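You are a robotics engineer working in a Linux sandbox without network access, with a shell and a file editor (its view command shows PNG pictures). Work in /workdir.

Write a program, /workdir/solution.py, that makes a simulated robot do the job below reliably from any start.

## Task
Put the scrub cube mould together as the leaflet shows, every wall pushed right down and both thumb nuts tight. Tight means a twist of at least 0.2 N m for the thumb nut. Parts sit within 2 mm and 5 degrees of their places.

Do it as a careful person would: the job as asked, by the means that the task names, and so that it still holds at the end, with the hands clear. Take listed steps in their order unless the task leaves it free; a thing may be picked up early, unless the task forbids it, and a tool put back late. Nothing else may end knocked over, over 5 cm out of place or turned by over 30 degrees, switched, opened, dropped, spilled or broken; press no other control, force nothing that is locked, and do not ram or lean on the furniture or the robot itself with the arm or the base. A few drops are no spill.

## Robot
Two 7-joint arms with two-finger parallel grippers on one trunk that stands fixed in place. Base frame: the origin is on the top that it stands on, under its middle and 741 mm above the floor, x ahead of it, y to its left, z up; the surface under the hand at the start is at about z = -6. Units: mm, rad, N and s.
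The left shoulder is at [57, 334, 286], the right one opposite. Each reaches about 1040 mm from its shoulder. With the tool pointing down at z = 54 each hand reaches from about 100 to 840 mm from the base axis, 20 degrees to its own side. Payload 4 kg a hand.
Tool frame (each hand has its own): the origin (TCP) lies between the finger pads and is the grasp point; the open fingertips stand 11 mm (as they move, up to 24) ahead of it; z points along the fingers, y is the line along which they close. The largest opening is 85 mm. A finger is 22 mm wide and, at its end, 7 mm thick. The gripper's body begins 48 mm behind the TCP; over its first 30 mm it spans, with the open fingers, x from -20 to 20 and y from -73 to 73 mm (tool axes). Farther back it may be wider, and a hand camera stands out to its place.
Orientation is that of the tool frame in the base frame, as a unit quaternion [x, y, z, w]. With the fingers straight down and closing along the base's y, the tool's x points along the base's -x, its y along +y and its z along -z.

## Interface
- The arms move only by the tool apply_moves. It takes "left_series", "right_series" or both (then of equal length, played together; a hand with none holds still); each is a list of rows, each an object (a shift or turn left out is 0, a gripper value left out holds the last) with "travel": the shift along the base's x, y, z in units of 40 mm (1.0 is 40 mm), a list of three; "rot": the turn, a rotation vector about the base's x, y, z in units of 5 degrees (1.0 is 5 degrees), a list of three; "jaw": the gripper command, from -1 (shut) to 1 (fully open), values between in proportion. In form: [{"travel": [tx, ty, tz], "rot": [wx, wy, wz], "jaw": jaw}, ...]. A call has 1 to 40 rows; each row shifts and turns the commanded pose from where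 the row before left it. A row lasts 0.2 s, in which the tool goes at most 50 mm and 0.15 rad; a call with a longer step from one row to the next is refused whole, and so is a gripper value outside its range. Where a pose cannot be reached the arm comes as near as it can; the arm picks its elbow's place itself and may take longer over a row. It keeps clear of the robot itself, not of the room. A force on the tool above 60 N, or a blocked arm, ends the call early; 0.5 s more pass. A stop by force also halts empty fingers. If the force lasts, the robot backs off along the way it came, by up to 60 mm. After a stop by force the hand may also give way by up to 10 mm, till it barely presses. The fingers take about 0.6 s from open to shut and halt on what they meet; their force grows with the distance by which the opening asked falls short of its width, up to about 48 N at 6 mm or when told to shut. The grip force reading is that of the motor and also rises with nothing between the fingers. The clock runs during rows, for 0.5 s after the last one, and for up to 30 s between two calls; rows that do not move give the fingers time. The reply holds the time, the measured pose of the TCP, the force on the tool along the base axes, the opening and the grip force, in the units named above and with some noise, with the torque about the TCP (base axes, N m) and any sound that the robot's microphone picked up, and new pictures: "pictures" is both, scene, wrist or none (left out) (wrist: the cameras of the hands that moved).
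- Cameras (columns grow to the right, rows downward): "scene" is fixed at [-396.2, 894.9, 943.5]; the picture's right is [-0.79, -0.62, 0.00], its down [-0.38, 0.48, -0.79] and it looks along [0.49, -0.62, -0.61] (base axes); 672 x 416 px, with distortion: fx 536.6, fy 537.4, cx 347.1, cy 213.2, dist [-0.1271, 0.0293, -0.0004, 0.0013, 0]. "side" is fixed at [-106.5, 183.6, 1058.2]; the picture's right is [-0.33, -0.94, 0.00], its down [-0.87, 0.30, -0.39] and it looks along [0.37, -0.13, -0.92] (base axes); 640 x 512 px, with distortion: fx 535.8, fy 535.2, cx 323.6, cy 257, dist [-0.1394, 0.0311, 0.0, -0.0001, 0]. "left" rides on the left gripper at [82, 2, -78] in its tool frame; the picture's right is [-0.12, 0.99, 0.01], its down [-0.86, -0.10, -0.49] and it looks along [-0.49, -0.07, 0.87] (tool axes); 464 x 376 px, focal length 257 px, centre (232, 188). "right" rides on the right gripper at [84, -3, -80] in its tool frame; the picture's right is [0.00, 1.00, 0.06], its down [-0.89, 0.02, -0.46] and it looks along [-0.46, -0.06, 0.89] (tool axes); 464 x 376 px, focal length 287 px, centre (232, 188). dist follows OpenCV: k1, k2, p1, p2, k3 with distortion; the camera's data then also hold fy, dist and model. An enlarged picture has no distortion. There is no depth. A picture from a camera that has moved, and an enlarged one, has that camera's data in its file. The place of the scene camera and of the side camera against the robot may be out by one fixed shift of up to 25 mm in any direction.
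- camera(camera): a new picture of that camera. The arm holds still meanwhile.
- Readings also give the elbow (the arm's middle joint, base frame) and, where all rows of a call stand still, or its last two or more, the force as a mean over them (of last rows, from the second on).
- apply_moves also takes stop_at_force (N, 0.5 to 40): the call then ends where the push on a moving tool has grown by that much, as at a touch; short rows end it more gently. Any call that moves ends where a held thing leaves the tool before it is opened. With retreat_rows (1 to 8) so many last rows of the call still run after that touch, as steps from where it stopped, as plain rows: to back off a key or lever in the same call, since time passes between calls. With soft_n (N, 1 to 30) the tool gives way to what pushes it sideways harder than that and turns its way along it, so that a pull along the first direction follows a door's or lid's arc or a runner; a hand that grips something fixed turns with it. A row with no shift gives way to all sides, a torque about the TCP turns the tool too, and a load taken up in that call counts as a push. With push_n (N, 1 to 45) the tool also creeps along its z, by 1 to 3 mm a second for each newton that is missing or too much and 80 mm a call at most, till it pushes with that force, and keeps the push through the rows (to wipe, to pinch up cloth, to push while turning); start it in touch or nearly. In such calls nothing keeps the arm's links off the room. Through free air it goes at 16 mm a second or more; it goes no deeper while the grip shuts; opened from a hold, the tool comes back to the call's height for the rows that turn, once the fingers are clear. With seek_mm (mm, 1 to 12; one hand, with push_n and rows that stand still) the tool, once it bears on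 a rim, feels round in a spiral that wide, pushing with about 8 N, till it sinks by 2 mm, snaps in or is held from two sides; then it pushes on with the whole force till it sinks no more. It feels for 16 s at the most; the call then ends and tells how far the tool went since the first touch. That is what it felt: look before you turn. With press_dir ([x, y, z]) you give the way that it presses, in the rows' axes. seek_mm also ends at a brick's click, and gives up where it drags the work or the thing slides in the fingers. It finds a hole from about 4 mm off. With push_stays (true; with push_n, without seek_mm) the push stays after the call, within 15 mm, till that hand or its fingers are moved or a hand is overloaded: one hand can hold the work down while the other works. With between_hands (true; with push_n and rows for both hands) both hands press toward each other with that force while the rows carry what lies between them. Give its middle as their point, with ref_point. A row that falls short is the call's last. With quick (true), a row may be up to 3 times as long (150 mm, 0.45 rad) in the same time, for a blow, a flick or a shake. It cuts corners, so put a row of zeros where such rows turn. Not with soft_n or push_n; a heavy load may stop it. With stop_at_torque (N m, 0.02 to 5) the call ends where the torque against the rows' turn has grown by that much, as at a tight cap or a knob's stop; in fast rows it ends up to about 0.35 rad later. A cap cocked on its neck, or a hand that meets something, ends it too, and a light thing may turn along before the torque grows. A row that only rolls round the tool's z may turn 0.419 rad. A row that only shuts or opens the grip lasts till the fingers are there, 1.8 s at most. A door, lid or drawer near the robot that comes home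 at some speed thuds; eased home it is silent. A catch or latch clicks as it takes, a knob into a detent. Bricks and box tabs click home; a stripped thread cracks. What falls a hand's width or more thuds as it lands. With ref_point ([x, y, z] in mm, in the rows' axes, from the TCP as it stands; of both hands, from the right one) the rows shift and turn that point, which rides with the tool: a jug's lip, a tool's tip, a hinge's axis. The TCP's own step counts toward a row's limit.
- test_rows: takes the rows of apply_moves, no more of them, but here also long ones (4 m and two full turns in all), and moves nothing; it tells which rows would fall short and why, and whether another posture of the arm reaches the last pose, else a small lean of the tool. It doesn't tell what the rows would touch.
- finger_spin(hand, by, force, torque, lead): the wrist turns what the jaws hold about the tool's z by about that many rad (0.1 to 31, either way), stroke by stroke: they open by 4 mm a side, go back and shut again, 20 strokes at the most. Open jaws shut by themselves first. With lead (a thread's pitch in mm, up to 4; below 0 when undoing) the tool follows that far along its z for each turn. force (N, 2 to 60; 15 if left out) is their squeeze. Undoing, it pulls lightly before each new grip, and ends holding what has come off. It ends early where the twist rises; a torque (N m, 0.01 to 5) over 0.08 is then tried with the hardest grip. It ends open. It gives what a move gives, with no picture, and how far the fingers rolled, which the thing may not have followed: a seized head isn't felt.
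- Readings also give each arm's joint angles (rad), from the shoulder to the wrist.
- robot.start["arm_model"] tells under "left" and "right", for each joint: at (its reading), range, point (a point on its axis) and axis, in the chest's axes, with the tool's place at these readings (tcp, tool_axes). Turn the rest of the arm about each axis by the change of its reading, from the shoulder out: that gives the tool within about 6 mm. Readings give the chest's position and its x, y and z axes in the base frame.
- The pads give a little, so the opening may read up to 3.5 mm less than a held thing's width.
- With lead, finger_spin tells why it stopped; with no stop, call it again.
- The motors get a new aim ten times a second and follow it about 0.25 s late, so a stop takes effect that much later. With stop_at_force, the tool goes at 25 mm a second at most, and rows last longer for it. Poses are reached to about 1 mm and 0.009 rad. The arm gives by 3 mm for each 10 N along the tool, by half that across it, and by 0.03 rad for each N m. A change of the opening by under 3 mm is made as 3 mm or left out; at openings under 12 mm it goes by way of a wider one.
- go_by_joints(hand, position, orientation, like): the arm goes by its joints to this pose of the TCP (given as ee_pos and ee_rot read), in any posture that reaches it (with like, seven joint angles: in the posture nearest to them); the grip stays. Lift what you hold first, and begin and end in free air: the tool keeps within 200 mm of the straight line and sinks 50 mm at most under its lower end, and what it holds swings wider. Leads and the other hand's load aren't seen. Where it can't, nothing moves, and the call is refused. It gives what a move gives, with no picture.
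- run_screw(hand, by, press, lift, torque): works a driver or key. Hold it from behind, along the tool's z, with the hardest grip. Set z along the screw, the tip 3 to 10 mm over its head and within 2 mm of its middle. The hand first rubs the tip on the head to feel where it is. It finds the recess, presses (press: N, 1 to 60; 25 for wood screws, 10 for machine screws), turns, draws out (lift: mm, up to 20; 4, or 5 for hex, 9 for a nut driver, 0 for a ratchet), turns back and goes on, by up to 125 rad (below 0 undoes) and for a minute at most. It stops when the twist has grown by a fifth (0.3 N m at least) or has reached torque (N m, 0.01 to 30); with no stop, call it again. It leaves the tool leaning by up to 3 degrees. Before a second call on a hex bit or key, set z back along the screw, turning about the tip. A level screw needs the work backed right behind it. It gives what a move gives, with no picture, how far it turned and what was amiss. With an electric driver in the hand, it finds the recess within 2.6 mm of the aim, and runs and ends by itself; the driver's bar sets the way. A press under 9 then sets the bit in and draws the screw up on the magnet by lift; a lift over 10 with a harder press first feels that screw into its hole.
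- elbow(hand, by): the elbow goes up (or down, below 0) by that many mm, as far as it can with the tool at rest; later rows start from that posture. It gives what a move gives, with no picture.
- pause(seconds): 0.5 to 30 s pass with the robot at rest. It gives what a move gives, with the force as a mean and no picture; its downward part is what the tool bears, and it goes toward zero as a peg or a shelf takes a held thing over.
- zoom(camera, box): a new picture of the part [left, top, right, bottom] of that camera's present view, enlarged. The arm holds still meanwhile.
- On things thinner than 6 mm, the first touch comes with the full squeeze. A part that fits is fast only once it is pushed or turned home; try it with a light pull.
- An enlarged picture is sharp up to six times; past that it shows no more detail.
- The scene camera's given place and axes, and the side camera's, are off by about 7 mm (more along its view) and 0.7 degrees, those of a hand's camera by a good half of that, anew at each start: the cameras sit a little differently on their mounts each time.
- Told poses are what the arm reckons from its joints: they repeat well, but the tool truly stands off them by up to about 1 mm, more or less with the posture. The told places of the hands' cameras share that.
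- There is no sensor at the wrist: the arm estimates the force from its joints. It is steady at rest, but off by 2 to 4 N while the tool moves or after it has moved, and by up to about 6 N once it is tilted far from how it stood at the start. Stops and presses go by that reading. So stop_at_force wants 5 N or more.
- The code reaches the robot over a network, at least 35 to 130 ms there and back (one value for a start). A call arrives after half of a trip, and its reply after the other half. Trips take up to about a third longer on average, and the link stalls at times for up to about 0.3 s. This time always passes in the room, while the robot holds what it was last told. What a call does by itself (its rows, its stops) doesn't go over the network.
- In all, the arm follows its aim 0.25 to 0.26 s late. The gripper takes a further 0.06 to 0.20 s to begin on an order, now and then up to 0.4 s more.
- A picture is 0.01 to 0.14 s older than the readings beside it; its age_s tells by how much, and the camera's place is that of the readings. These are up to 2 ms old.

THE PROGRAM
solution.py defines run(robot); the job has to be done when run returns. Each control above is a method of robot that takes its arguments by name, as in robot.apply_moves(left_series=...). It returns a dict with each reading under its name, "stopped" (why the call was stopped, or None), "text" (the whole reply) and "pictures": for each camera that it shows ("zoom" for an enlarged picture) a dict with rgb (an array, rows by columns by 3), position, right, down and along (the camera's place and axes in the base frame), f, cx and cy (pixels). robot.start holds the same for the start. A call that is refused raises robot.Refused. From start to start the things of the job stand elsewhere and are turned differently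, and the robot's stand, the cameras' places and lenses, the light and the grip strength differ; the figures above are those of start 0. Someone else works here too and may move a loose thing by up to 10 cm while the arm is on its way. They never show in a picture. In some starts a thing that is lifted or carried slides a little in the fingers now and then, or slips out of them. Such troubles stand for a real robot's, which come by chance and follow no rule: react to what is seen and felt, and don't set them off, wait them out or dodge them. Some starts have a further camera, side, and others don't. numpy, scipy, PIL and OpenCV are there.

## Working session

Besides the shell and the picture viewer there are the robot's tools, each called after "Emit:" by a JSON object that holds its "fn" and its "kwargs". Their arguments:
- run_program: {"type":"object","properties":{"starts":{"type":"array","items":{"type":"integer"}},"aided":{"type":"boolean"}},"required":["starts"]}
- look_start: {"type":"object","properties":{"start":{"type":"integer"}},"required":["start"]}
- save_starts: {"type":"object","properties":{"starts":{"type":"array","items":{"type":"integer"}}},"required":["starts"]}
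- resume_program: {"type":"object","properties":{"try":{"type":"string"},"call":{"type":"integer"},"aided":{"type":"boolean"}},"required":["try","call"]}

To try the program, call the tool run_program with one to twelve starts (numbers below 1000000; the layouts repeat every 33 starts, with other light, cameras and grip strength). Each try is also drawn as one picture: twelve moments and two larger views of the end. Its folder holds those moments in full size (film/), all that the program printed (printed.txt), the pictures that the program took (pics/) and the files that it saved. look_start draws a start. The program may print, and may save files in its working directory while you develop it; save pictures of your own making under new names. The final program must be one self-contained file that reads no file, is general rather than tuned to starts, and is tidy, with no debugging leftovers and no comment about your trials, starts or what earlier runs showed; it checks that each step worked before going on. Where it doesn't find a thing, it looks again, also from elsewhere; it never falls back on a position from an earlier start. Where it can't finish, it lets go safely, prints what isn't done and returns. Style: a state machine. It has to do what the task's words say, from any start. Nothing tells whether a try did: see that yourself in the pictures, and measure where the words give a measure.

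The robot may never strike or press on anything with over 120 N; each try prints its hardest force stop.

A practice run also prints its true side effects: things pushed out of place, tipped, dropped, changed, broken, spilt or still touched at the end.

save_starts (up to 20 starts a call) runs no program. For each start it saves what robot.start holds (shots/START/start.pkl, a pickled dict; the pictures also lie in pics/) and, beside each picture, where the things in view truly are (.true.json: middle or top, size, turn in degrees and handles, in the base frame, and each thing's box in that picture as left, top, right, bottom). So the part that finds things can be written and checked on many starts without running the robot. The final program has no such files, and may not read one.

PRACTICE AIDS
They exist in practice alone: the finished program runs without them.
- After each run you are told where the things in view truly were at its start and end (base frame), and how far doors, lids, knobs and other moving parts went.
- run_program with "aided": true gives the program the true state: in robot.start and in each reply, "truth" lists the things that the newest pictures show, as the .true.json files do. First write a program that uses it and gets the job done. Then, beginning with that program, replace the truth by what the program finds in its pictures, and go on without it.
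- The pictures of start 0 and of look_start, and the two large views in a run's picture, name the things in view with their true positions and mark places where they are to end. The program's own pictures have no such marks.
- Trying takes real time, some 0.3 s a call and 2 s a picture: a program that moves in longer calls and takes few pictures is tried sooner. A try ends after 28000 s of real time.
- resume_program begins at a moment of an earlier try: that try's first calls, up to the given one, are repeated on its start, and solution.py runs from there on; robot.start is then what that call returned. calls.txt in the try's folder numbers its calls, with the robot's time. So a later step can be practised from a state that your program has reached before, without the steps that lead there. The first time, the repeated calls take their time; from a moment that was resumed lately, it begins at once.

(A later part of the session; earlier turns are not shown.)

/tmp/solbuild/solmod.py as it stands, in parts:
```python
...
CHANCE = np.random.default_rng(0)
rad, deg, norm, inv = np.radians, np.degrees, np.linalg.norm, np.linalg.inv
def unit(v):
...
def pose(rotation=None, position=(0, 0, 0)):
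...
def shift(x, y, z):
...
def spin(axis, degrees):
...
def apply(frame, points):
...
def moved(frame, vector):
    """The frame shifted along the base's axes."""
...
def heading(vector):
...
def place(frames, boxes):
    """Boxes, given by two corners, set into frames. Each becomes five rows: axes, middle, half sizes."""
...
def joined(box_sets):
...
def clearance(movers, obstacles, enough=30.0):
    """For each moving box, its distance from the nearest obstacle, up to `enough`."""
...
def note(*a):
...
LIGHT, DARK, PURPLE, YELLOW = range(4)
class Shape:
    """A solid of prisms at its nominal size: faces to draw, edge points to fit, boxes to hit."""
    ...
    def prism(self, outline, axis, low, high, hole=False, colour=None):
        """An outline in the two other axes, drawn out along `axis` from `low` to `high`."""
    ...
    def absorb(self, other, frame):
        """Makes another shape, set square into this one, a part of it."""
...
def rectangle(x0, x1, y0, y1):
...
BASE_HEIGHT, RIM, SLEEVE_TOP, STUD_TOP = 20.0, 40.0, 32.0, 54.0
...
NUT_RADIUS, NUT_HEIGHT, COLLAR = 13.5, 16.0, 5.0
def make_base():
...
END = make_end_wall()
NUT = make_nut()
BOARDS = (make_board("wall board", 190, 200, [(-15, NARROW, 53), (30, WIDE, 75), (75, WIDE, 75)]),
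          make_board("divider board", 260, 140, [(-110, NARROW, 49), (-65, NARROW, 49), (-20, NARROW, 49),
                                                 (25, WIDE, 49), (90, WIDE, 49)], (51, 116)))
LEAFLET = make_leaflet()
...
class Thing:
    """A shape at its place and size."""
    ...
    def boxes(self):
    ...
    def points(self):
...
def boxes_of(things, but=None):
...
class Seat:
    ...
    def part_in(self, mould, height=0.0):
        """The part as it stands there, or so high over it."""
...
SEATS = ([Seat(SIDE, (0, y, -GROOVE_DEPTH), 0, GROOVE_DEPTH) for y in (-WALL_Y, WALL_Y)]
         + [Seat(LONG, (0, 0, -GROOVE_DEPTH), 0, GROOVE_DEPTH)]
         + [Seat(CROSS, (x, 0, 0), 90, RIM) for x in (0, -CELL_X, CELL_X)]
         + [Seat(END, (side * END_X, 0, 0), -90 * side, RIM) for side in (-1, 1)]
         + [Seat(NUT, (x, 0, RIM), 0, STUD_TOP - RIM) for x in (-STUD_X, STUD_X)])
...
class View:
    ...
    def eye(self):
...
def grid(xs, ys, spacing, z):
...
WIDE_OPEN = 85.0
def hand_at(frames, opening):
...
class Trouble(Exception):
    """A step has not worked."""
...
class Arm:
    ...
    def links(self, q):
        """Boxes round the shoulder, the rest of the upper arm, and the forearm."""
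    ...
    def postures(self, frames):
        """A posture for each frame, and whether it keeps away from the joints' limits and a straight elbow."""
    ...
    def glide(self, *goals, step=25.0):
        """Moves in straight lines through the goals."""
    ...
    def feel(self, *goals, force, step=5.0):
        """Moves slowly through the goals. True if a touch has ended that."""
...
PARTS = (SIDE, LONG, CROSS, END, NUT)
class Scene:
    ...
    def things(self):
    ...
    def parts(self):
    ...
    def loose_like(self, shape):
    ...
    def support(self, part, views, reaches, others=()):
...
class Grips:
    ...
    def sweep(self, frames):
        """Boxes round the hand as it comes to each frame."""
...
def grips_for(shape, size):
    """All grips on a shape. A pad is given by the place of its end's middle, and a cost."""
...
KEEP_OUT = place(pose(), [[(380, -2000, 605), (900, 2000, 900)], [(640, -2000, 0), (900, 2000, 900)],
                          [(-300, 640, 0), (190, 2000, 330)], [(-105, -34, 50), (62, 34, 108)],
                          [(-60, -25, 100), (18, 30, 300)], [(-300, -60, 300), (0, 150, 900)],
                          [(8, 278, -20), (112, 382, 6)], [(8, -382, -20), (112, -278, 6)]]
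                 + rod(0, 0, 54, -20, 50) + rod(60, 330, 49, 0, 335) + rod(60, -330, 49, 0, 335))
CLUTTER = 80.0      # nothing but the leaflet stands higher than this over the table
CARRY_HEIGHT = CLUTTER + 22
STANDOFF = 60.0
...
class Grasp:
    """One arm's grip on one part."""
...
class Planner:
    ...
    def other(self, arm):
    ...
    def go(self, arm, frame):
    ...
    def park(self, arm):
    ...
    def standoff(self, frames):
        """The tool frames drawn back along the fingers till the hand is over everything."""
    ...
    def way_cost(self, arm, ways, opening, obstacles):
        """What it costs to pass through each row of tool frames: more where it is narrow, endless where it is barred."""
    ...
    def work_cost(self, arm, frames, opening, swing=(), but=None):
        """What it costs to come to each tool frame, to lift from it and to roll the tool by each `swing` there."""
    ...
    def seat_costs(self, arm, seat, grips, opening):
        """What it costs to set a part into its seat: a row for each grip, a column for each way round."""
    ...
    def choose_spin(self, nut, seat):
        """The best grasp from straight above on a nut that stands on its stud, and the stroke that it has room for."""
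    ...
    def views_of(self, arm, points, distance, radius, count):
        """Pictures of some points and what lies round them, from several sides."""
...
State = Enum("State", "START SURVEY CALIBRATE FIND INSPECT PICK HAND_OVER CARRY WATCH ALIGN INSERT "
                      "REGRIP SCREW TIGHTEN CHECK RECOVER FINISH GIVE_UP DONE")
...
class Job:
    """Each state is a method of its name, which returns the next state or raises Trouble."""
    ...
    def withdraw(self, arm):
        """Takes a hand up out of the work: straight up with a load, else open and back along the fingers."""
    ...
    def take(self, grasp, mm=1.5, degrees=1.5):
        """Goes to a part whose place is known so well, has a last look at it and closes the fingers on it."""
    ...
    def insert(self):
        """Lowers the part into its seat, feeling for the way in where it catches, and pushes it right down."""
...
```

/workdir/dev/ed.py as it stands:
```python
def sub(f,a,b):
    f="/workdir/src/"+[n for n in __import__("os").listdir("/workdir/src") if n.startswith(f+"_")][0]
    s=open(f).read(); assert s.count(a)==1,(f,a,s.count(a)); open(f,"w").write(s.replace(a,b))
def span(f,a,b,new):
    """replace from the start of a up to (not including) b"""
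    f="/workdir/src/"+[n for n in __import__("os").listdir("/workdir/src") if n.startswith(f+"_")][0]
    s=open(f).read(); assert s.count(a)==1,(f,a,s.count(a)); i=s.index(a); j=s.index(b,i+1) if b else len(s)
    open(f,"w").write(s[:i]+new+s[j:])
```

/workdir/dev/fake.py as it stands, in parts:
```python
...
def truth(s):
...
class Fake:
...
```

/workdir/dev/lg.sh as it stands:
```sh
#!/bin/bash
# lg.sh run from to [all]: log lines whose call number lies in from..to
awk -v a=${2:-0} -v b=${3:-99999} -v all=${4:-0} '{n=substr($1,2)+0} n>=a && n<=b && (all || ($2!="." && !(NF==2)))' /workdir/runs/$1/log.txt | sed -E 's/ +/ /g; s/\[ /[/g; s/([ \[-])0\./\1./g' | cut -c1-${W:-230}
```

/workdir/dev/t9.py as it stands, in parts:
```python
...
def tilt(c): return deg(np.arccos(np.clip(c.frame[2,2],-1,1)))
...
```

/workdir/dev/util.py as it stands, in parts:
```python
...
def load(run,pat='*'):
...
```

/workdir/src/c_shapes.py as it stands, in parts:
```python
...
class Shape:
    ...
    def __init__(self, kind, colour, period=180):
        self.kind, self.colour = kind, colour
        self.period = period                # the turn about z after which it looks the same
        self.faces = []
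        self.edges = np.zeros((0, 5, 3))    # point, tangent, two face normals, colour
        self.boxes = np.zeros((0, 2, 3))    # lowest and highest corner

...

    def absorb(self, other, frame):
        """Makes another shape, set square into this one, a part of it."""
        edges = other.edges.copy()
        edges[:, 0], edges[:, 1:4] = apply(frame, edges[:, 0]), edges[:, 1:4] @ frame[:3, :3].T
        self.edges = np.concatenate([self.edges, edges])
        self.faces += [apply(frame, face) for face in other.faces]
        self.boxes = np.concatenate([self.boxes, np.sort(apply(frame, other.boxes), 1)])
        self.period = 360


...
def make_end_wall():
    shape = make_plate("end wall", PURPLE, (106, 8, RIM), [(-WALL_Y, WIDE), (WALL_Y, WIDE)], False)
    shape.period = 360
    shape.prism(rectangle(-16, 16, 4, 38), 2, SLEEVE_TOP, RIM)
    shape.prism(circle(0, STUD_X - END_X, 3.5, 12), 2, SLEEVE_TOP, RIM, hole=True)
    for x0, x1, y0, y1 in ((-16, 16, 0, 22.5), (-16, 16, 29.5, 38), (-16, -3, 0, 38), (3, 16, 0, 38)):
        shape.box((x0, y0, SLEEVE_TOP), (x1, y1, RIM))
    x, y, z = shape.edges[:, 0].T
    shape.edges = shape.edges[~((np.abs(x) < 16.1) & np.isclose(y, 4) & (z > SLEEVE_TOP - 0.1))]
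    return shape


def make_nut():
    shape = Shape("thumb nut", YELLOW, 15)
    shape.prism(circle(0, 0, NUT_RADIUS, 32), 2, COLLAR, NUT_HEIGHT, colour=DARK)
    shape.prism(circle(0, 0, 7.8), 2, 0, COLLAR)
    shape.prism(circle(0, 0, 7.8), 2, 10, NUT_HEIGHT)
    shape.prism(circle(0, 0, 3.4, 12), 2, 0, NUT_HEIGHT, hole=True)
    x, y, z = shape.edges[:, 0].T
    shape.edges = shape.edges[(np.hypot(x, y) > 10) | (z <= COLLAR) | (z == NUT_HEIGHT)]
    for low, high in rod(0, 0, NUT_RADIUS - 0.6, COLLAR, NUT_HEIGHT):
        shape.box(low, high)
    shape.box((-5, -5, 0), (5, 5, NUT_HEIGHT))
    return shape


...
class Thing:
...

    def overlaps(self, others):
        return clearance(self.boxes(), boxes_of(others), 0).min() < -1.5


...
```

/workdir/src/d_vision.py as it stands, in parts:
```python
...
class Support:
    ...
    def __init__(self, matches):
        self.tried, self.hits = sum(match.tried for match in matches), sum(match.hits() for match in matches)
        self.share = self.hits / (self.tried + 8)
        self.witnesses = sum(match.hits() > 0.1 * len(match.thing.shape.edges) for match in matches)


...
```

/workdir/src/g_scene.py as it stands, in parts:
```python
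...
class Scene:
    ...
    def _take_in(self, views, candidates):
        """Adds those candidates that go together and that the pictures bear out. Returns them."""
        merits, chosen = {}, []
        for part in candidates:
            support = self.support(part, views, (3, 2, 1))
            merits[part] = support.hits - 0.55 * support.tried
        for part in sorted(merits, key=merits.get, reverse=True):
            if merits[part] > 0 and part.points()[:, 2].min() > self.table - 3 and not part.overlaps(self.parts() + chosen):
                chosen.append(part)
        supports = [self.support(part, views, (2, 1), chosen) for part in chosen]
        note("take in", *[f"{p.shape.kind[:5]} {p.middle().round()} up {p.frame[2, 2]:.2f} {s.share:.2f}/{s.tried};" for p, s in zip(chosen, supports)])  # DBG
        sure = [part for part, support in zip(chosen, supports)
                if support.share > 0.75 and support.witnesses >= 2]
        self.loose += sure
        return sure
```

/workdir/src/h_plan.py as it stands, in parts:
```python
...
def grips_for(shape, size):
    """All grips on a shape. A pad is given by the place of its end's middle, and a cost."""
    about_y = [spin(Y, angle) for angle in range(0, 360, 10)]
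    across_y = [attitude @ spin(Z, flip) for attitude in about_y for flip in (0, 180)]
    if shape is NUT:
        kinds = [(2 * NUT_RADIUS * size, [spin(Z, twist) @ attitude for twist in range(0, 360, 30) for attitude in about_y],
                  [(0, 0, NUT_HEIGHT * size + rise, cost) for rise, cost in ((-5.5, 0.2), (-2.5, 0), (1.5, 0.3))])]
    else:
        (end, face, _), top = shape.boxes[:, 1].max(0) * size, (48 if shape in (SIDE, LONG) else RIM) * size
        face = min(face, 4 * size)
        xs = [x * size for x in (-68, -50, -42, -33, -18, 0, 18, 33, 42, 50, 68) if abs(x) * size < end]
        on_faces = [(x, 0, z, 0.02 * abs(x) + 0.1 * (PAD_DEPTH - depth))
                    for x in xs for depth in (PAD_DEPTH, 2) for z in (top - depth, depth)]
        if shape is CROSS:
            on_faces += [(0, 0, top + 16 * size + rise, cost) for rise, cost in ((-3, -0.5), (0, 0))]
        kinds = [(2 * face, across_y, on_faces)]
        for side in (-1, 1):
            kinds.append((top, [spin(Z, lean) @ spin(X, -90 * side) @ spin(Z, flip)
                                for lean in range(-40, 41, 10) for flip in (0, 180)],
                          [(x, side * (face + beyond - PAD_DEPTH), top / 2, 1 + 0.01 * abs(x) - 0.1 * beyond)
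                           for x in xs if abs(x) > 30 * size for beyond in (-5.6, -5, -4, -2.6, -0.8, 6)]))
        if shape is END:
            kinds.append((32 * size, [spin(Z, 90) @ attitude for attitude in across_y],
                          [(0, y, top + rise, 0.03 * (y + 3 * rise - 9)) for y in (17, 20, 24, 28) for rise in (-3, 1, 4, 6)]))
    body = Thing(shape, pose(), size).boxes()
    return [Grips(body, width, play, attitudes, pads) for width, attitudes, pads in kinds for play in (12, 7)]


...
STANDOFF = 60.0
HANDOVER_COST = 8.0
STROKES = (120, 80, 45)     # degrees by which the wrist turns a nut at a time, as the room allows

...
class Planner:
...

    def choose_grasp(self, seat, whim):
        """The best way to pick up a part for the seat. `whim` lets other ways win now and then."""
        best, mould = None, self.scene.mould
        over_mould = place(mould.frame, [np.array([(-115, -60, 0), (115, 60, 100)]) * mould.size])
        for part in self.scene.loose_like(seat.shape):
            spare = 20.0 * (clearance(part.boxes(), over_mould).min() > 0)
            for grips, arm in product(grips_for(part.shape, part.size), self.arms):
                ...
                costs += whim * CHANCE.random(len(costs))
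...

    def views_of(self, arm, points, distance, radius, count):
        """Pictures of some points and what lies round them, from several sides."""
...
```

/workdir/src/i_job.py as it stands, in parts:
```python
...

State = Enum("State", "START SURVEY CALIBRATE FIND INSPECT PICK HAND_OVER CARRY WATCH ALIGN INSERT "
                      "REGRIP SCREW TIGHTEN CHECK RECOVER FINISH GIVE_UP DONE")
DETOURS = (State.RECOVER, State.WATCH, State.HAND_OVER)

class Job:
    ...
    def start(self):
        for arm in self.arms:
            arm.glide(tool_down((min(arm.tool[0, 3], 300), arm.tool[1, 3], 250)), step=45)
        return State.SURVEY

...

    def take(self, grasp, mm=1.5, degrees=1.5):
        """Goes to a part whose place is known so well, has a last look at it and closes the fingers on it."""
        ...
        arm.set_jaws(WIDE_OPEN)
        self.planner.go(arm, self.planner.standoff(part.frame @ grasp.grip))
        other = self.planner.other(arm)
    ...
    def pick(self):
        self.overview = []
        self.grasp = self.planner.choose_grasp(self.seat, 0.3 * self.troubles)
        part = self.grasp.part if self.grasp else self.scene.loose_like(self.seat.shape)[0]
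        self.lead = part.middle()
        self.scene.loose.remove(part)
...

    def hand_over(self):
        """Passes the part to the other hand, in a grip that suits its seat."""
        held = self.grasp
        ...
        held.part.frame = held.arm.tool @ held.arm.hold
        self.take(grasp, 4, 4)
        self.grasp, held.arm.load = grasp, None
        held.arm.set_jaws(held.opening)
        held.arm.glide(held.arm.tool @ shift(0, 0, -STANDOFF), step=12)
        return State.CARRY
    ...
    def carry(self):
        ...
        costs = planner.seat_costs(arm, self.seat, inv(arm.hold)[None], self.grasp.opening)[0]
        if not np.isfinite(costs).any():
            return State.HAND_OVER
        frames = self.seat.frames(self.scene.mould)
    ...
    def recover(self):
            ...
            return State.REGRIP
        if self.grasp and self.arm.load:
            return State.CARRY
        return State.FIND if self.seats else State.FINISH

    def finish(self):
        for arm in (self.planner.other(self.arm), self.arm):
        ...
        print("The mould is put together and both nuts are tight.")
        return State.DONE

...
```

```bash
cd /workdir && W=200 dev/lg.sh 017_start9 300 600 | grep -v twist | cut -c1-220 | head -60; grep -c REFUSED runs/017_*/log.txt
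```

```text
[300|67] align .78 1.8 off [.5 .9 87.7] [.2 -.2 .2] slid [-.9 .4 3. ] [.1 -.4 -.3] mould [215.8 -14.5 11.8]
[303|68] align .83 1.33 off [.6 -.4 43.1] [-.2 -.3 -.2] slid [-1. -.4 2.4] [-. -. -.1] mould [215.6 -14.8 11.9]
[304|68] touch [.76 -.21 .01]
[305|68] pushed [.86 -.61 .01] {}
[314|70] check cross divider .86 [-.4 .7 -.8] .19 mould [216.2 -14.5 11.8] 99.04
[314|70] grasp end wall right 21.74 [293.56 -364.77 20. ] grip [. 30.33 49.8 ] [-. -.17 -.98] 43.68
[318|71] last look .87 215 [-.53 -.07 .78] .08
[327|72] align .85 .08 off [1. -1.3 86.5] [-.5 . .4] slid [-.8 .4 .8] [.1 .5 -.3] mould [217.2 -15.4 12.1]
[330|73] align .82 .04 off [-.7 .6 44.2] [-.1 -.1 -.2] slid [-. -.3 .2] [.1 .2 -. ] mould [217.1 -15.2 11.7]
[331|73] touch [-.42 .28 -.3 ]
[332|73] pushed [-.22 .38 -.5 ] {}
[341|75] check end wall .88 [-.2 -.4 -.1] .15 mould [217.1 -15.1 11.9] 99.22
[341|75] grasp end wall right 22.93 [373.77 -444.28 1.48] grip [-. 15.42 58.19] [. .34 -.94] 43.68
[345|76] last look .93 180 [-.16 -.34 -.31] .29
[355|77] align .77 .01 off [.2 -.2 87.3] [.1 .2 .3] slid [-.1 . -.1] [-.2 .1 . ] mould [217.1 -14.9 11.9]
[358|78] align .79 .05 off [-.2 -.2 43.8] [.1 .1 -.3] slid [.2 -.1 .2] [-. -. .1] mould [217.1 -14.6 11.6]
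[359|78] touch [.19 .31 .03]
[360|78] pushed [.09 .61 -1.47] {}
[369|80] check end wall .85 [.1 . -.1] .45 mould [217.3 -14.4 11.3] 99.11
[369|80] grasp thumb nut right 21.22 [184.82 204.7 -.52] grip [-. -. 27.13] [. . -1.] 38.73
[373|81] last look .88 76 [.34 -.12 .87] .81
[382|82] align .85 .1 off [-.7 .7 48.3] [-. .2 -.1] slid [-.7 .2 .4] [. -.4 .1] mould [217. -15. 11.7]
[385|83] align .85 .12 off [.8 .3 17.7] [.1 .1 -.1] slid [-.2 .2 .4] [. -.5 -. ] mould [217.1 -14.8 11.7]
[386|83] touch [-.25 .28 5.69]
[395|85] check thumb nut .9 [.1 . 5.7] 1.16 mould [217.1 -14.7 11.7] 99.09
[398|86] last look .87 76 [.09 .13 .52] .01
[402|86] stroke 120 6.23
[541|95] check thumb nut .9 [.1 .2 -.2] 1.2 mould [217.8 -15.8 12.1] 98.98
[541|95] TROUBLE no grip reaches the thumb nut
[542|95] inspect [162.42 350.07 2.49]
[552|98] take in thumb [162. 350. 2.] up .72 .89/178;
[552|98] take in
[552|98] grasp thumb nut right 29.69 [162.34 350. 2.23] grip [11.94 -. 24.23] [-.87 . -.5 ] 38.73
[558|99] last look .83 74 [-.11 .18 -.59] .79
[564|99] handover 18.77 [. . -.45] [. . 1.] 38.73 [309.94 -23.04 194.94] [-.12 -.86 -.5 ]
[569|100] last look .59 72 [-3.28 .49 1.23] 6.77
[569|100] TROUBLE the thumb nut is not where it was
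[570|100] handover 18.77 [. . -.45] [. . 1.] 38.73 [302.91 37.04 191.31] [-.59 -.8 .12]
[573|100] TROUBLE the left arm finds no free way
[574|100] handover 18.92 [. . -.45] [. . 1.] 33.73 [277.87 2.62 215.99] [-.18 -.85 -.5 ]
[579|101] last look .58 68 [-2.4 -1.57 -.26] 6.96
[579|101] TROUBLE the thumb nut is not where it was
[580|101] handover 19.09 [. . -3.45] [. . 1.] 33.73 [307.94 77.89 226.68] [-.22 -.86 -.46]
[585|102] last look .54 70 [-2.58 1.63 1.34] 7.29
[585|102] TROUBLE the thumb nut is not where it was
[586|102] handover 18.92 [. . -.45] [. . 1.] 33.73 [326.47 -64.15 227.29] [-.1 -.81 -.58]
[591|103] last look .65 69 [-3.35 .75 1.03] 4.76
[597|103] handover 3.44 [-2.39 . 23.92] [.17 . -.98] 38.73 [333.96 -39.41 218.39] [.01 1. .1 ]
[599|103] TROUBLE the left arm finds no free way
[600|103] handover 3.61 [4.72 . 30.3 ] [-.34 . -.94] 38.73 [289.65 -60.48 238.76] [-.04 .99 .13]
runs/017_start0/log.txt:9
runs/017_start12/log.txt:0
runs/017_start2/log.txt:0
runs/017_start9/log.txt:0
```

```bash
cd /workdir/dev && cat t10.py; cat > t21.py <<'E'
import json,glob,numpy as np,collections
own=('mould base','side wall','long divider','cross divider','end wall','thumb nut','mould leaflet','wall board','divider board')
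for n in range(33):
    seen={}
    for f in glob.glob(f'/workdir/shots/{n}/pics/*.true.json'):
        d=json.load(open(f)); d=d if isinstance(d,list) else d.get('things',d)
        for t in d:
            p=t.get('middle') or t.get('top')
            if t['name'] not in own and p and p[2]<300 and abs(p[1])<800 and p[0]<600: seen[t['name']]=(np.round(p).astype(int).tolist(),np.round(t.get('size',[0])).astype(int).tolist())
    print(n,seen)
E
python t21.py | cut -c1-260
```

```text
from sol import *
from fake import Fake,truth
from multiprocessing import Pool
def world(n):
    J=Job(Fake(n)); S=J.scene; T=truth(n); get=lambda k:[t for t in T if t['name']==k]
    t=get('mould base')[0]; s=S.size=t['size'][0]/230; S.table=t['foot_top_z'][0]
    S.mould=Thing(make_base(),shift(*t['centre'][:2],S.table+20*s)@spin(Z,t['yaw']),s)
    for t in get('mould leaflet'): S.leaflet=Thing(LEAFLET,shift(*t['centre'][:2],S.table)@spin(Z,t['yaw'])@shift(0,-96,0)@spin(X,62),1)
    def th(sh,t,dy=0):
        r=t['tilt'] if t['tilt']>70 or sh is not END else -t['tilt']; c=Thing(sh,spin(Z,t['yaw']+dy)@spin(X,r),s); c.frame=moved(c.frame,t['centre']-c.middle()); return c
    S.boards=[th(b,t,90*(b is BOARDS[0])) for b in BOARDS for t in get(b.kind)]
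    S.loose=[th(sh,t) for sh in PARTS for t in get(sh.kind)]
    return J
def one(n):
    J=world(n); S=J.scene; s=S.size; o=[]; t0=time.time()
    for seat in SEATS:
        if S.loose_like(seat.shape):
            g=J.planner.choose_grasp(seat,0)
            o.append(f'{g.arm.name[0]}{g.cost-20:.1f}' if g else 'NONE')
            if g: S.loose.remove(g.part)
        else: o.append('-')
        if seat.shape is NUT:
            try: g,k=J.planner.choose_spin(seat.part_in(S.mould),seat); o[-1]+=f'({k})'
            except Trouble: o[-1]+='(0)'
        S.mould.shape.absorb(seat.shape,seat.local)
    return f'{n} '+' '.join(o[3:]).replace('(120)','')
if __name__=='__main__':
  for o in Pool(2).imap(one,map(int,sys.argv[1:])): print(o,end=' | ')
0 {}
1 {}
2 {}
3 {}
4 {}
5 {}
6 {}
7 {}
8 {}
9 {}
10 {}
11 {}
12 {}
13 {}
14 {}
15 {}
16 {}
17 {}
18 {}
19 {}
20 {}
21 {}
22 {}
23 {}
24 {}
25 {}
26 {}
27 {}
28 {}
29 {}
30 {}
31 {}
32 {}
```

```bash
cd /workdir/dev && cat fake.py | head -30; cat > t21.py <<'E'
from fake import truth
import numpy as np
own=('mould base','side wall','long divider','cross divider','end wall','thumb nut','mould leaflet','wall board','divider board')
for n in range(33):
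    s=[f"{t['name'][:22]} {np.round(t['centre']).astype(int).tolist()} {np.round(t['size'][:2]).astype(int).tolist()}" for t in truth(n) if t['name'] not in own and 'centre' in t and -30<t['centre'][2]<300 and abs(t['centre'][1])<620 and t['centre'][0]<560]
    if s: print(n,*s)
E
python t21.py | cut -c1-200
```

```text
"""Kinematic stand-in for the robot, to catch planning errors without a run."""
import sys,pickle,json,glob,runpy,os,numpy as np
sys.path.insert(0,'/workdir/src')
from d_vision import *
def truth(s):
    th={}
    for f in glob.glob(f'/workdir/shots/{s}/pics/*.true.json'):
        for t in json.load(open(f))['things']:
            if 'size' in t and 'centre' in t: th[(t['name'],tuple(t['centre']))]=t
    return list(th.values())
class Fake:
    class Refused(Exception): pass
    def __init__(s,n):
        s.start=pickle.load(open(f'/workdir/shots/{n}/start.pkl','rb')); s.start['truth']=truth(n)
        s.r={k:v for k,v in s.start.items() if k not in('pictures',)}; s.r['stopped']=None; s.r['text']=''; s.n=0
        s.k={h:Kinematics(s.start['arm_model'][h],np.array(s.start['chest position'])) for h in HANDS}
    def set(s,h,T,q):
        s.r[h+'_ee_pos']=T[:3,3].round(1).tolist(); s.r[h+'_ee_rot']=Rotation.from_matrix(T[:3,:3]).as_quat().tolist(); s.r[h+'_joint angles']=list(q); return dict(s.r)
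    def go_by_joints(s,hand,position,orientation,like):
        s.n+=1; s.r['clock']+=max(3,2.4*np.abs(np.array(like)-s.r[hand+'_joint angles']).max())
        return s.set(hand,pose(Rotation.from_quat(orientation).as_matrix(),position),like)
    def apply_moves(s,**k):
        for h in HANDS:
            for row in k.get(h+'_series',[]):
                T=pose(turn(rad(5*np.array(row.get('rot',[0,0,0]),float)))@Rotation.from_quat(s.r[h+'_ee_rot']).as_matrix(),np.array(s.r[h+'_ee_pos'])+40*np.array(row.get('travel',[0,0,0])))
                s.set(h,T,s.k[h].refine(T,s.r[h+'_joint angles'])[0][0])
                if 'jaw' in row: s.r[h+'_gripper_width']=(row['jaw']+1)*42.5
        return dict(s.r)
    def pause(s,seconds): return dict(s.r)
    def camera(s,camera): return {'pictures':{camera:s.start['pictures'][camera]}}
```

```bash
cd /workdir/dev && cat > /tmp/e.py <<'E'
from ed import *
sub('c','''        self.faces = []
''','''        self.rests = (90, -90)              # the turns about x in which it lies firmly on a table
        self.faces = []
''')
sub('c','''    shape.period = 360
    shape.prism(rectangle(-16''','''    shape.period, shape.rests = 360, (-heading((34, SLEEVE_TOP)), 90)
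    shape.prism(rectangle(-16''')
sub('c','''    shape = Shape("thumb nut", YELLOW, 15)
''','''    shape = Shape("thumb nut", YELLOW, 15)
    shape.rests = (0, 90)
''')
sub('c','''    def overlaps(self''','''    def twins(self):
        """The same thing turned about its middle in the ways that a picture may mistake for this one."""
        middle = apply(inv(self.frame), self.middle())
        twins = [Thing(self.shape, self.frame @ shift(*middle) @ spin(axis, 180) @ shift(*-middle), self.size)
                 for axis in (X, Y, Z)]
        return twins if self.shape.period == 360 else twins[:1]

    def overlaps(self''')
E
python - <<'E'
import sys; sys.path.insert(0,'.')
exec(open('/tmp/e.py').read())
E
grep -n "twins" ../src/*.py
```

```text
../src/c_shapes.py:222:    def twins(self):
../src/c_shapes.py:225:        twins = [Thing(self.shape, self.frame @ shift(*middle) @ spin(axis, 180) @ shift(*-middle), self.size)
../src/c_shapes.py:227:        return twins if self.shape.period == 360 else twins[:1]
```

```bash
cd /workdir/dev && cat > /tmp/e.py <<'E'
import sys; sys.path.insert(0,'/workdir/dev')
from ed import *
span('c','    def twins(self):','    def overlaps(self','''    def stood_upright(self):
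        upright = Thing(self.shape, spin(Z, heading(self.frame[:3, 0])), self.size)
        upright.frame = moved(upright.frame, self.middle() - upright.middle())
        return upright

''')
span('g','        merits, chosen = {}, []','        for part in sorted(merits','''        merits, chosen = {part: self.support(part, views, (3, 2, 1)).merit for part in candidates}, []
        for part in [part.stood_upright() for part in merits if merits[part] > 0 and abs(part.frame[2, 2]) > 0.9]:
            merits[part] = self.support(part, views, (3, 2, 1)).merit
''')
sub('d','''        self.share = self.hits / (self.tried + 8)
''','''        self.share, self.merit = self.hits / (self.tried + 8), self.hits - 0.55 * self.tried
''')
sub('h','HANDOVER_COST = 8.0\n','REGRIP_COST = 8.0\n')
span('h','    def choose_grasp(','    def views_of(','''    def reaches_seat(self, grasp, seat):
        return np.isfinite(self.seat_costs(grasp.arm, seat, grasp.grip[None], grasp.opening)).any()

    def choose_grasp(self, parts, seat, whim):
        """The best way to pick up one of the parts for the seat, or None. `whim` lets other ways win now and then."""
        best, mould = None, self.scene.mould
        over_mould = place(mould.frame, [np.array([(-115, -60, 0), (115, 60, 100)]) * mould.size])
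        for part in parts:
            spare = 40.0 * (clearance(part.boxes(), over_mould).min() > 0)
            for grips, arm in product(grips_for(part.shape, part.size), self.arms):
                costs = spare + grips.costs + self.work_cost(arm, part.frame @ grips.frames, grips.opening, but=part)
                costs += whim * CHANCE.random(len(costs))
                costs[costs >= (best.cost if best else np.inf)] = np.inf
                frames = grips.frames[np.isfinite(costs)]
                onward = self.seat_costs(arm, seat, frames, grips.opening).min(1)
                costs[np.isfinite(costs)] += np.minimum(onward, REGRIP_COST * (2 + frames[:, 2, 2]))
                if costs.min() < (best.cost if best else np.inf):
                    best = Grasp(costs.min(), arm, part, grips, costs.argmin())
        return best

    def resting_places(self, held):
        """The held part as it would lie at some free places on the table where its arm can lay it down."""
        arm, shape, size, places = held.arm, held.part.shape, held.part.size, []
        obstacles = joined([KEEP_OUT, boxes_of(self.scene.things())])
        spots = grid((200, 441), (-300, 401), 30, self.scene.table)
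        for roll in shape.rests:
            lying = Thing(shape, spin(X, roll), size)
            lying = moved(lying.frame, -np.r_[lying.middle()[:2], lying.points()[:, 2].min()])
            frames = np.array([shift(*spot) @ spin(Z, yaw) @ lying for spot in spots for yaw in CHANCE.uniform(0, 360, 4)])
            room = clearance(place(frames, shape.boxes * size), obstacles, 60).min(1)
            frames, room = frames[room > 20], room[room > 20]
            costs = self.work_cost(arm, shift(0, 0, 3) @ frames @ inv(arm.hold), held.opening)
            costs += 60 / room + CHANCE.random(len(room))
            places += [Thing(shape, frames[i], size) for i in np.argsort(costs)[:8] if costs[i] < np.inf]
        return places

    def choose_handover(self, held, seat, whim):
        """The other arm's grasp on a held part, and the part's frame in the air for the handover."""
        giver, taker, part = held.arm, self.other(held.arm), held.part
        grip, options = inv(giver.hold), []
        for grips in grips_for(part.shape, part.size):
            room = clearance(grips.sweep(grips.frames), held.grips.sweep(grip), 30).min(1)
            room *= grips.frames[:, :3, 2] @ grip[:3, 2] > -0.3
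            costs = grips.costs + np.where(room > 3, 60 / np.maximum(room, 1), np.inf) + whim * CHANCE.random(len(room))
            costs[np.isfinite(costs)] += self.seat_costs(taker, seat, grips.frames[np.isfinite(costs)], grips.opening).min(1)
            options += [Grasp(costs[i], taker, part, grips, i) for i in np.argsort(costs)[:6] if costs[i] < np.inf]
        for grasp in sorted(options, key=lambda option: option.cost):
            frame = self.meeting_frame({giver: grip, taker: grasp.grip})
            if frame is not None:
                return grasp, frame
        raise Trouble(f"the {part.shape.kind} cannot be handed over")

    def meeting_frame(self, grips):
        """A frame in the air at which both arms can hold a part by their grips, or None."""
        frames = np.tile(np.eye(4), (10000, 1, 1))
        frames[:, :3, :3] = Rotation.from_quat(CHANCE.normal(size=(len(frames), 4))).as_matrix()
        frames[:, :3, 3] = CHANCE.uniform((260, -60, 150), (340, 60, 220), (len(frames), 3))
        costs = frames[:, 2, 3] / 200
        for arm, grip in grips.items():
            costs += 3 * norm((frames @ grip)[:, :3, 2] - unit(np.array([0, -arm.side, -1.0])), axis=1) ** 2
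        frames = frames[np.argsort(costs)[:200]]
        good, bodies = True, []
        for arm, grip in grips.items():
            ways = np.stack([frames @ grip, frames @ grip @ shift(0, 0, -2 * STANDOFF)], 1)
            obstacles = self.obstacles(arm, self.rests[self.other(arm)], CLUTTER)
            obstacles[:, 4] += 20
            good &= np.isfinite(self.way_cost(arm, ways, WIDE_OPEN, obstacles))
            bodies.append(arm.links(arm.postures(ways[:, 0])[0]))
        return next((frames[i] for i in np.nonzero(good)[0] if clearance(bodies[0][i], bodies[1][i]).min() >= 30), None)

''')
sub('f','''        except Trouble:
            note("REFUSED", self.name, q)  # DBG''','''        except Trouble:
            note("REFUSED", self.name, q, __import__("sys").exc_info()[1])  # DBG''')
sub('i','PICK HAND_OVER CARRY WATCH ALIGN INSERT "\n                      "REGRIP','PICK LAY_DOWN HAND_OVER CARRY WATCH ALIGN INSERT "\n                      "REGRIP')
sub('i','State.WATCH, State.HAND_OVER)','State.WATCH, State.LAY_DOWN)')
sub('i','''        self.grasp = self.planner.choose_grasp(self.seat, 0.3 * self.troubles)
        part = self.grasp.part if self.grasp else self.scene.loose_like(self.seat.shape)[0]
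''','''        parts = self.scene.loose_like(self.seat.shape)
        self.grasp = self.planner.choose_grasp(parts, self.seat, 0.3 * self.troubles)
        part = self.grasp.part if self.grasp else parts[0]
''')
sub('i','''    def take(self, grasp, mm=1.5, degrees=1.5):''','''    def take(self, grasp, mm=1.5, degrees=1.5, back=0.0):''')
sub('i','''self.planner.standoff(part.frame @ grasp.grip))''','''self.planner.standoff(part.frame @ grasp.grip @ shift(0, 0, -back)))''')
sub('i','''    def hand_over(self):
        """Passes the part to the other hand, in a grip that suits its seat."""''','''    def put_at(self, frame):
        """Lowers the held part at a free place till it touches the table, and lets go."""
        arm, down = self.arm, frame @ inv(self.arm.hold)
        self.planner.park(self.planner.other(arm))
        self.planner.go(arm, moved(down, CARRY_HEIGHT * Z))
        arm.feel(moved(down, -5 * Z), force=8)
        self.part.frame, arm.load = arm.tool @ arm.hold, None
        note("laid", self.part.frame[:3, 3] - frame[:3, 3], frame[:3, 3])  # DBG
        self.withdraw(arm)

    def lay_down(self):
        """Lays the part where a new grip can take it to its seat."""
        onward = self.planner.choose_grasp(self.planner.resting_places(self.grasp), self.seat, 0)
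        if not onward or not self.planner.reaches_seat(onward, self.seat):
            return State.HAND_OVER
        self.put_at(onward.part.frame)
        self.lead = self.part.middle()
        return State.FIND

    def hand_over(self):
        """Passes a part that lay flat to the other hand, in a grip that suits its seat."""''')
sub('i','self.take(grasp, 4, 4)','self.take(grasp, 4, 4, STANDOFF)')
sub('i','held.arm.glide(held.arm.tool @ shift(0, 0, -STANDOFF), step=12)','held.arm.glide(held.arm.tool @ shift(0, 0, -2 * STANDOFF), step=12)')
sub('i','''        if not np.isfinite(costs).any():
            return State.HAND_OVER''','''        if not np.isfinite(costs).any():
            return State.LAY_DOWN''')
span('i','''        for arm in self.arms:
            if arm.load:
                self.planner.park(self.planner.other(arm))''','        return State.DONE','''        if self.grasp and self.arm.load:
            self.put_at(self.planner.resting_places(self.grasp)[0].frame)
        for arm in self.arms:
            self.withdraw(arm)
''')
E
python /tmp/e.py; cat > t10.py <<'E'
from sol import *
from fake import Fake,truth
from multiprocessing import Pool
def world(n):
    J=Job(Fake(n)); S=J.scene; T=truth(n); get=lambda k:[t for t in T if t['name']==k]
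    t=get('mould base')[0]; s=S.size=t['size'][0]/230; S.table=t['foot_top_z'][0]
    S.mould=Thing(make_base(),shift(*t['centre'][:2],S.table+20*s)@spin(Z,t['yaw']),s)
    for t in get('mould leaflet'): S.leaflet=Thing(LEAFLET,shift(*t['centre'][:2],S.table)@spin(Z,t['yaw'])@shift(0,-96,0)@spin(X,62),1)
    def th(sh,t,dy=0):
        r=t['tilt'] if t['tilt']>70 or sh is not END else -t['tilt']; c=Thing(sh,spin(Z,t['yaw']+dy)@spin(X,r),s); c.frame=moved(c.frame,t['centre']-c.middle()); return c
    S.boards=[th(b,t,90*(b is BOARDS[0])) for b in BOARDS for t in get(b.kind)]
    S.loose=[th(sh,t) for sh in PARTS for t in get(sh.kind)]
    return J
def one(n):
    J=world(n); S=J.scene; P=J.planner; s=S.size; o=[]
    for seat in SEATS:
        if S.loose_like(seat.shape):
            g=P.choose_grasp(S.loose_like(seat.shape),seat,0)
            o.append(f'{g.arm.name[0]}{g.cost-40:.1f}' if g else 'NONE')
            if g: S.loose.remove(g.part)
            if g and not P.reaches_seat(g,seat):
                t0=time.time(); g.arm.load,g.arm.hold=g.part,inv(g.grip); pl=P.resting_places(g); h=P.choose_grasp(pl,seat,0); g.arm.load=None
                o[-1]+=f'>[{len(pl)} {h.cost-40 if h else -1:.1f} {time.time()-t0:.0f}s]'
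        else: o.append('-')
        if seat.shape is NUT:
            try: g,k=P.choose_spin(seat.part_in(S.mould),seat); o[-1]+=f'({k})'
            except Trouble: o[-1]+='(0)'
        S.mould.shape.absorb(seat.shape,seat.local)
    return f'{n} '+' '.join(o[6:]).replace('(120)','')
if __name__=='__main__':
  for o in Pool(2).imap(one,map(int,sys.argv[1:])): print(o,end=' | ')
E
nproc; time python t10.py 0 1 2 3 5 6 9 13 14 25 26 28
```

```text
2
0 l1.7 r10.9>[8 2.8 6s] l1.2 r1.3 | 1 l1.7 r11.9>[0 -1.0 0s] r1.4 l1.8 | 2 l10.1>[8 2.8 6s] r13.0>[8 2.8 6s] r1.4 l1.9 | 3 r1.8 r11.4>[8 2.8 7s] l1.2 l1.3 | 5 r1.7 r2.8 l1.1 r16.5>[8 15.8 2s] | 6 r1.6 r11.5>[8 2.6 7s] r1.1 r1.4 | 9 r1.7 r2.9 r1.1 r13.8>[8 15.3 2s] | 13 r2.6 r12.2>[8 2.6 7s] r1.4 l1.8(45) | 14 l1.7 r12.1>[1 12.1 1s] r1.1 l1.8 | 25 r1.7 r9.6>[6 2.6 7s] r1.1(45) r1.4 | 26 l3.3 r12.1>[8 2.8 7s] r1.2 r1.3 | 28 r2.9 r3.3 r1.0 r1.0 | 
real	1m58.963s
user	3m28.565s
sys	0m12.460s
```

```bash
cd /workdir/dev && cat > t22.py <<'E'
from t10 import *
J=world(5); S=J.scene; P=J.planner
for seat in SEATS[:9]: S.mould.shape.absorb(seat.shape,seat.local)
seat=SEATS[9]; print(seat.frames(S.mould)[0,:3,3],[ (p.middle(),p.frame[2,2]) for p in S.loose_like(NUT)])
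S.loose=[]
gr=grips_for(NUT,S.size)[0]; tilt=np.round(deg(np.arccos(-gr.frames[:,2,2]))); print(len(gr.frames))
for arm in J.arms:
    k=np.nonzero((tilt<70)&(np.abs(gr.frames[:,0,1])>.99))[0]
    c=P.seat_costs(arm,seat,gr.frames[k],gr.opening).min(1); print(arm.name,{t:c[tilt[k]==t].min().round(1) for t in set(tilt[k])})
    part=Thing(NUT,shift(350,100,S.table+13.5*S.size)@spin(X,90),S.size)
    k=np.nonzero((tilt<100)&(np.abs(gr.frames[:,0,1])>.99))[0]
    c=P.work_cost(arm,part.frame@gr.frames[k],gr.opening); print({t:c[tilt[k]==t].min().round(1) for t in set(tilt[k])})
for n in (1,14):
    J=world(n); S=J.scene; P=J.planner
    for seat in SEATS[:7]: S.mould.shape.absorb(seat.shape,seat.local)
    S.loose=[min(S.loose_like(END),key=lambda p:p.middle()[1])]; g=P.choose_grasp(S.loose,SEATS[7],0); print(n,g.part.middle(),g.part.frame[2,:3],g.part.points()[:,2].min()-S.table,g.grip[:3,3],g.grip[:3,2],g.opening)
E
python t22.py
```

```text
[ 246.12 -208.61   56.17] [(array([136., 214.,  10.]), np.float64(2.2204460492503128e-16)), (array([240., 149.,  13.]), np.float64(0.9999999999999999))]
1296
left {np.float64(0.0): np.float64(0.3), np.float64(40.0): np.float64(1.3), np.float64(10.0): np.float64(0.4), np.float64(50.0): np.float64(1.8), np.float64(20.0): np.float64(0.6), np.float64(60.0): np.float64(2.3), np.float64(30.0): np.float64(0.9)}
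{np.float64(0.0): np.float64(inf), np.float64(70.0): np.float64(2.3), np.float64(40.0): np.float64(inf), np.float64(10.0): np.float64(inf), np.float64(80.0): np.float64(0.9), np.float64(50.0): np.float64(inf), np.float64(20.0): np.float64(inf), np.float64(90.0): np.float64(0.5), np.float64(60.0): np.float64(inf), np.float64(30.0): np.float64(inf)}
right {np.float64(0.0): np.float64(0.3), np.float64(40.0): np.float64(1.3), np.float64(10.0): np.float64(0.4), np.float64(50.0): np.float64(1.8), np.float64(20.0): np.float64(0.6), np.float64(60.0): np.float64(2.3), np.float64(30.0): np.float64(0.9)}
{np.float64(0.0): np.float64(inf), np.float64(70.0): np.float64(2.3), np.float64(40.0): np.float64(inf), np.float64(10.0): np.float64(inf), np.float64(80.0): np.float64(0.9), np.float64(50.0): np.float64(inf), np.float64(20.0): np.float64(inf), np.float64(90.0): np.float64(0.5), np.float64(60.0): np.float64(inf), np.float64(30.0): np.float64(inf)}
1 [ 297. -396.   13.] [0. 1. 0.] -0.18260869565217064 [ 0.   30.67 48.9 ] [-0.   -0.5  -0.87] 44.278260869565216
14 [ 321. -427.   17.] [0. 1. 0.] -7.993605777301127e-15 [ 0.   32.59 47.24] [-0.   -0.64 -0.77] 44.0/workdir/dev/t22.py:6: RuntimeWarning: invalid value encountered in arccos
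  gr=grips_for(NUT,S.size)[0]; tilt=np.round(deg(np.arccos(-gr.frames[:,2,2]))); print(len(gr.frames))
```

```bash
cd /workdir/dev && cat > /tmp/e.py <<'E'
import sys; sys.path.insert(0,'/workdir/dev')
from ed import *
sub('c','self.rests = (90, -90)              #','self.rests = (90,)                  #')
sub('c','''    def absorb(self''','''    def resting(self):
        """Its attitudes on a table: a row for each way to rest, a column for each turn after which it looks the same."""
        return np.array([[spin(X, roll) @ spin(Z, twist) for twist in range(0, 360, self.period)] for roll in self.rests])

    def absorb(self''')
sub('h','''        kinds = [(2 * NUT_RADIUS * size, [spin(Z, twist) @ attitude for twist in range(0, 360, 30) for attitude in about_y],
                  [(0, 0, NUT_HEIGHT * size + rise, cost) for rise, cost in ((-5.5, 0.2), (-2.5, 0), (1.5, 0.3))])]
''','''        width, top = 2 * NUT_RADIUS * size, NUT_HEIGHT * size
        all_round = np.array([spin(Z, twist) @ attitude for twist in range(0, 360, 30) for attitude in about_y])
        kinds = [(width, all_round, [(0, 0, top + rise, cost) for rise, cost in ((-5.5, 0.2), (-2.5, 0), (1.5, 0.3))]),
                 (width, all_round @ shift(0, 0, -5), [(0, 0, top - 5.5, 0.6)])]
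''')
sub('h','''                costs[np.isfinite(costs)] += np.minimum(onward, REGRIP_COST * (2 + frames[:, 2, 2]))
''','''                to_table = REGRIP_COST + 4 * (part.shape.resting()[..., 2, :3] @ frames[:, :3, 2].T).min((0, 1))
                costs[np.isfinite(costs)] += np.minimum(onward, to_table)
''')
sub('h','REGRIP_COST = 8.0','REGRIP_COST = 12.0')
sub('h','''        for roll in shape.rests:
            lying = Thing(shape, spin(X, roll), size)
''','''        for attitudes in shape.resting():
            lying = Thing(shape, attitudes[(attitudes @ held.grip)[:, 2, 2].argmin()], size)
''')
E
python /tmp/e.py; time python t10.py 0 1 2 3 5 6 9 13 14 18 24 25 26 28
```

```text
0 l1.7 l11.6>[8 2.8 6s] l1.2 r1.3 | 1 l1.7 r8.7>[8 8.7 8s] r1.4 l1.8 | 2 l10.3>[8 2.8 6s] l11.1>[8 2.8 6s] r1.4 l1.9 | 3 r1.8 r9.5>[8 2.8 6s] l1.2 l1.3 | 5 r1.7 r2.8 l1.1 r9.0>[8 4.4 3s] | 6 r1.6 r10.1>[8 2.6 6s] r1.1 r1.4 | 9 r1.7 r2.9 r1.1 r10.3>[8 4.3 3s] | 13 r2.6 l10.3>[8 2.6 8s] r1.4 l1.8(45) | 14 l1.7 r8.7>[8 8.7 11s] r1.1 l1.8 | 18 r2.9 r3.1 r1.2 r1.9 | 24 l2.5 r2.8 r1.4 l1.6 | 25 r1.7 r10.7>[4 2.6 5s] r1.1(45) r1.4 | 26 l3.3 r12.5>[8 2.8 8s] r1.2 r1.3 | 28 r2.9 r3.3 r1.0 r1.0 | 
real	2m24.517s
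user	4m23.559s
sys	0m15.017s
```

```bash
cd /workdir/dev && cat > t22.py <<'E'
from t10 import *
def f(n):
    J=world(n); S=J.scene; P=J.planner
    for seat in SEATS[:6]: S.mould.shape.absorb(seat.shape,seat.local)
    S.loose=[]; o=f'{n}:'
    for seat in SEATS[6:8]:
        for arm in J.arms:
            best=-99
            for gr in grips_for(END,S.size)[-2:-1]:
                tilt=np.round(deg(np.arctan2(-gr.frames[:,1,2],-gr.frames[:,2,2])))
                c=P.seat_costs(arm,seat,gr.frames,gr.opening).min(1); best=max(best,tilt[c<99].max(initial=-99))
            o+=f' {best:.0f}'
        o+=' /'
    if n in (1,14):
        gr=grips_for(END,S.size)[-2]
        fr=shift(350,150,S.table+4*S.size)@spin(X,90)
        room=clearance(hand_at(fr@gr.frames,gr.opening),place(pose(),[[(-500,-2000,-100),(900,2000,S.table)]]),6).min(1)
        o+=str({int(t):round(float(room[tilt==t].max()),1) for t in sorted(set(tilt)) if 0<t<100})
    return o
for o in Pool(2).imap(f,range(33)): print(o,end=' | ')
E
python t22.py
```

```text
0: 60 30 / 30 10 / | 1: 40 30 / -0 20 /{10: -4.0, 20: 6.0, 30: 6.0, 40: 6.0, 50: 6.0, 60: 6.0, 70: 6.0, 80: 6.0, 90: 6.0} | 2: 10 10 / 20 30 / | 3: 40 20 / -0 -30 / | 4: 40 20 / -10 20 / | 5: 10 40 / 20 60 / | 6: 20 30 / 20 30 / | 7: 60 30 / 30 10 / | 8: 30 20 / 10 10 / | 9: 10 30 / 30 10 / | 10: -0 10 / 40 20 / | 11: 20 10 / 30 30 / | 12: 10 30 / 30 -0 / | 13: 30 40 / -0 -0 / | 14: 40 30 / -0 20 /{10: -4.0, 20: 6.0, 30: 6.0, 40: 6.0, 50: 6.0, 60: 6.0, 70: 6.0, 80: 6.0, 90: 6.0} | 15: 30 30 / 20 20 / | 16: -0 30 / 30 10 / | 17: -10 10 / 40 20 / | 18: 40 40 / 20 -10 / | 19: -0 -0 / 20 40 / | 20: -0 20 / 40 40 / | 21: 20 40 / 20 50 / | 22: 10 40 / 40 10 / | 23: 10 10 / 30 30 / | 24: 10 40 / 20 -0 / | 25: -0 10 / 30 40 / | 26: -0 -0 / 30 50 / | 27: -0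 -0 / 30 40 / | 28: 30 20 / 10 20 / | 29: 30 10 / 10 30 / | 30: 60 20 / 40 20 / | 31: 10 30 / 30 20 / | 32: 40 20 / -0 30 / | 
```

```bash
cd /workdir/dev && cat > t22.py <<'E'
from t10 import *
J=world(1); S=J.scene; P=J.planner
for seat in SEATS[:7]: S.mould.shape.absorb(seat.shape,seat.local)
print(S.mould.middle(),[b.middle() for b in S.boards],S.leaflet.frame[:3,3]); S.loose=[]
gr=grips_for(END,S.size)[-2]; tilt=np.round(deg(np.arctan2(-gr.frames[:,1,2],-gr.frames[:,2,2])))
ob=joined([KEEP_OUT, boxes_of(S.things())])
for roll in (90,-15,-30):
  lying=Thing(END,spin(X,roll),S.size); lying=moved(lying.frame,-np.r_[lying.middle()[:2],lying.points()[:,2].min()])
  fr=np.array([shift(*spot)@spin(Z,yaw)@lying for spot in grid((200,441),(-300,401),30,S.table) for yaw in CHANCE.uniform(0,360,8)])
  room=clearance(place(fr,END.boxes*S.size),ob,60).min(1); fr=fr[room>20]
  for k in np.nonzero(tilt==30)[0][:2]:
   for arm in J.arms:
    f=shift(0,0,3)@fr@gr.frames[k]; o=P.obstacles(arm,P.rests[P.other(arm)]); out=[]
    for w in (f,P.standoff(f),shift(0,0,CARRY_HEIGHT)@f):
        q,g=arm.postures(w); out.append((int((clearance(hand_at(w,44),o,6).min(1)>.5).sum()),int(g.sum()),int((g&(clearance(arm.links(q)[:,1:],o,6).min(1)>=6)).sum())))
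    print(roll,len(fr),arm.name,'cam up' if f[0,2,0]>0 else 'cam dn',out,np.isfinite(P.work_cost(arm,f,44)).sum())
E
python t22.py
```

```text
[229.    63.    30.33] [array([286., 405.,   1.]), array([ 266., -242.,   12.])] [455.85  -3.78  -8.  ]
90 189 left cam dn [(0, 126, 81), (55, 79, 16), (121, 110, 62)] 0
90 189 right cam dn [(0, 100, 54), (52, 61, 4), (112, 101, 48)] 0
90 189 left cam up [(69, 112, 59), (71, 86, 29), (121, 96, 46)] 13
90 189 right cam up [(69, 89, 33), (68, 52, 4), (112, 98, 40)] 2
-15 229 left cam up [(166, 154, 90), (144, 153, 82), (190, 167, 109)] 50
-15 229 right cam up [(162, 144, 95), (124, 122, 44), (182, 144, 107)] 35
-15 229 left cam dn [(128, 172, 87), (138, 155, 91), (188, 172, 112)] 32
-15 229 right cam dn [(124, 145, 98), (118, 126, 50), (180, 144, 107)] 19
-30 222 left cam up [(113, 131, 78), (97, 106, 44), (145, 125, 62)] 20
-30 222 right cam up [(113, 98, 54), (88, 66, 16), (140, 108, 49)] 9
-30 222 left cam dn [(0, 150, 100), (77, 104, 46), (145, 134, 62)] 0
-30 222 right cam dn [(0, 111, 65), (70, 74, 14), (140, 109, 51)] 0
```

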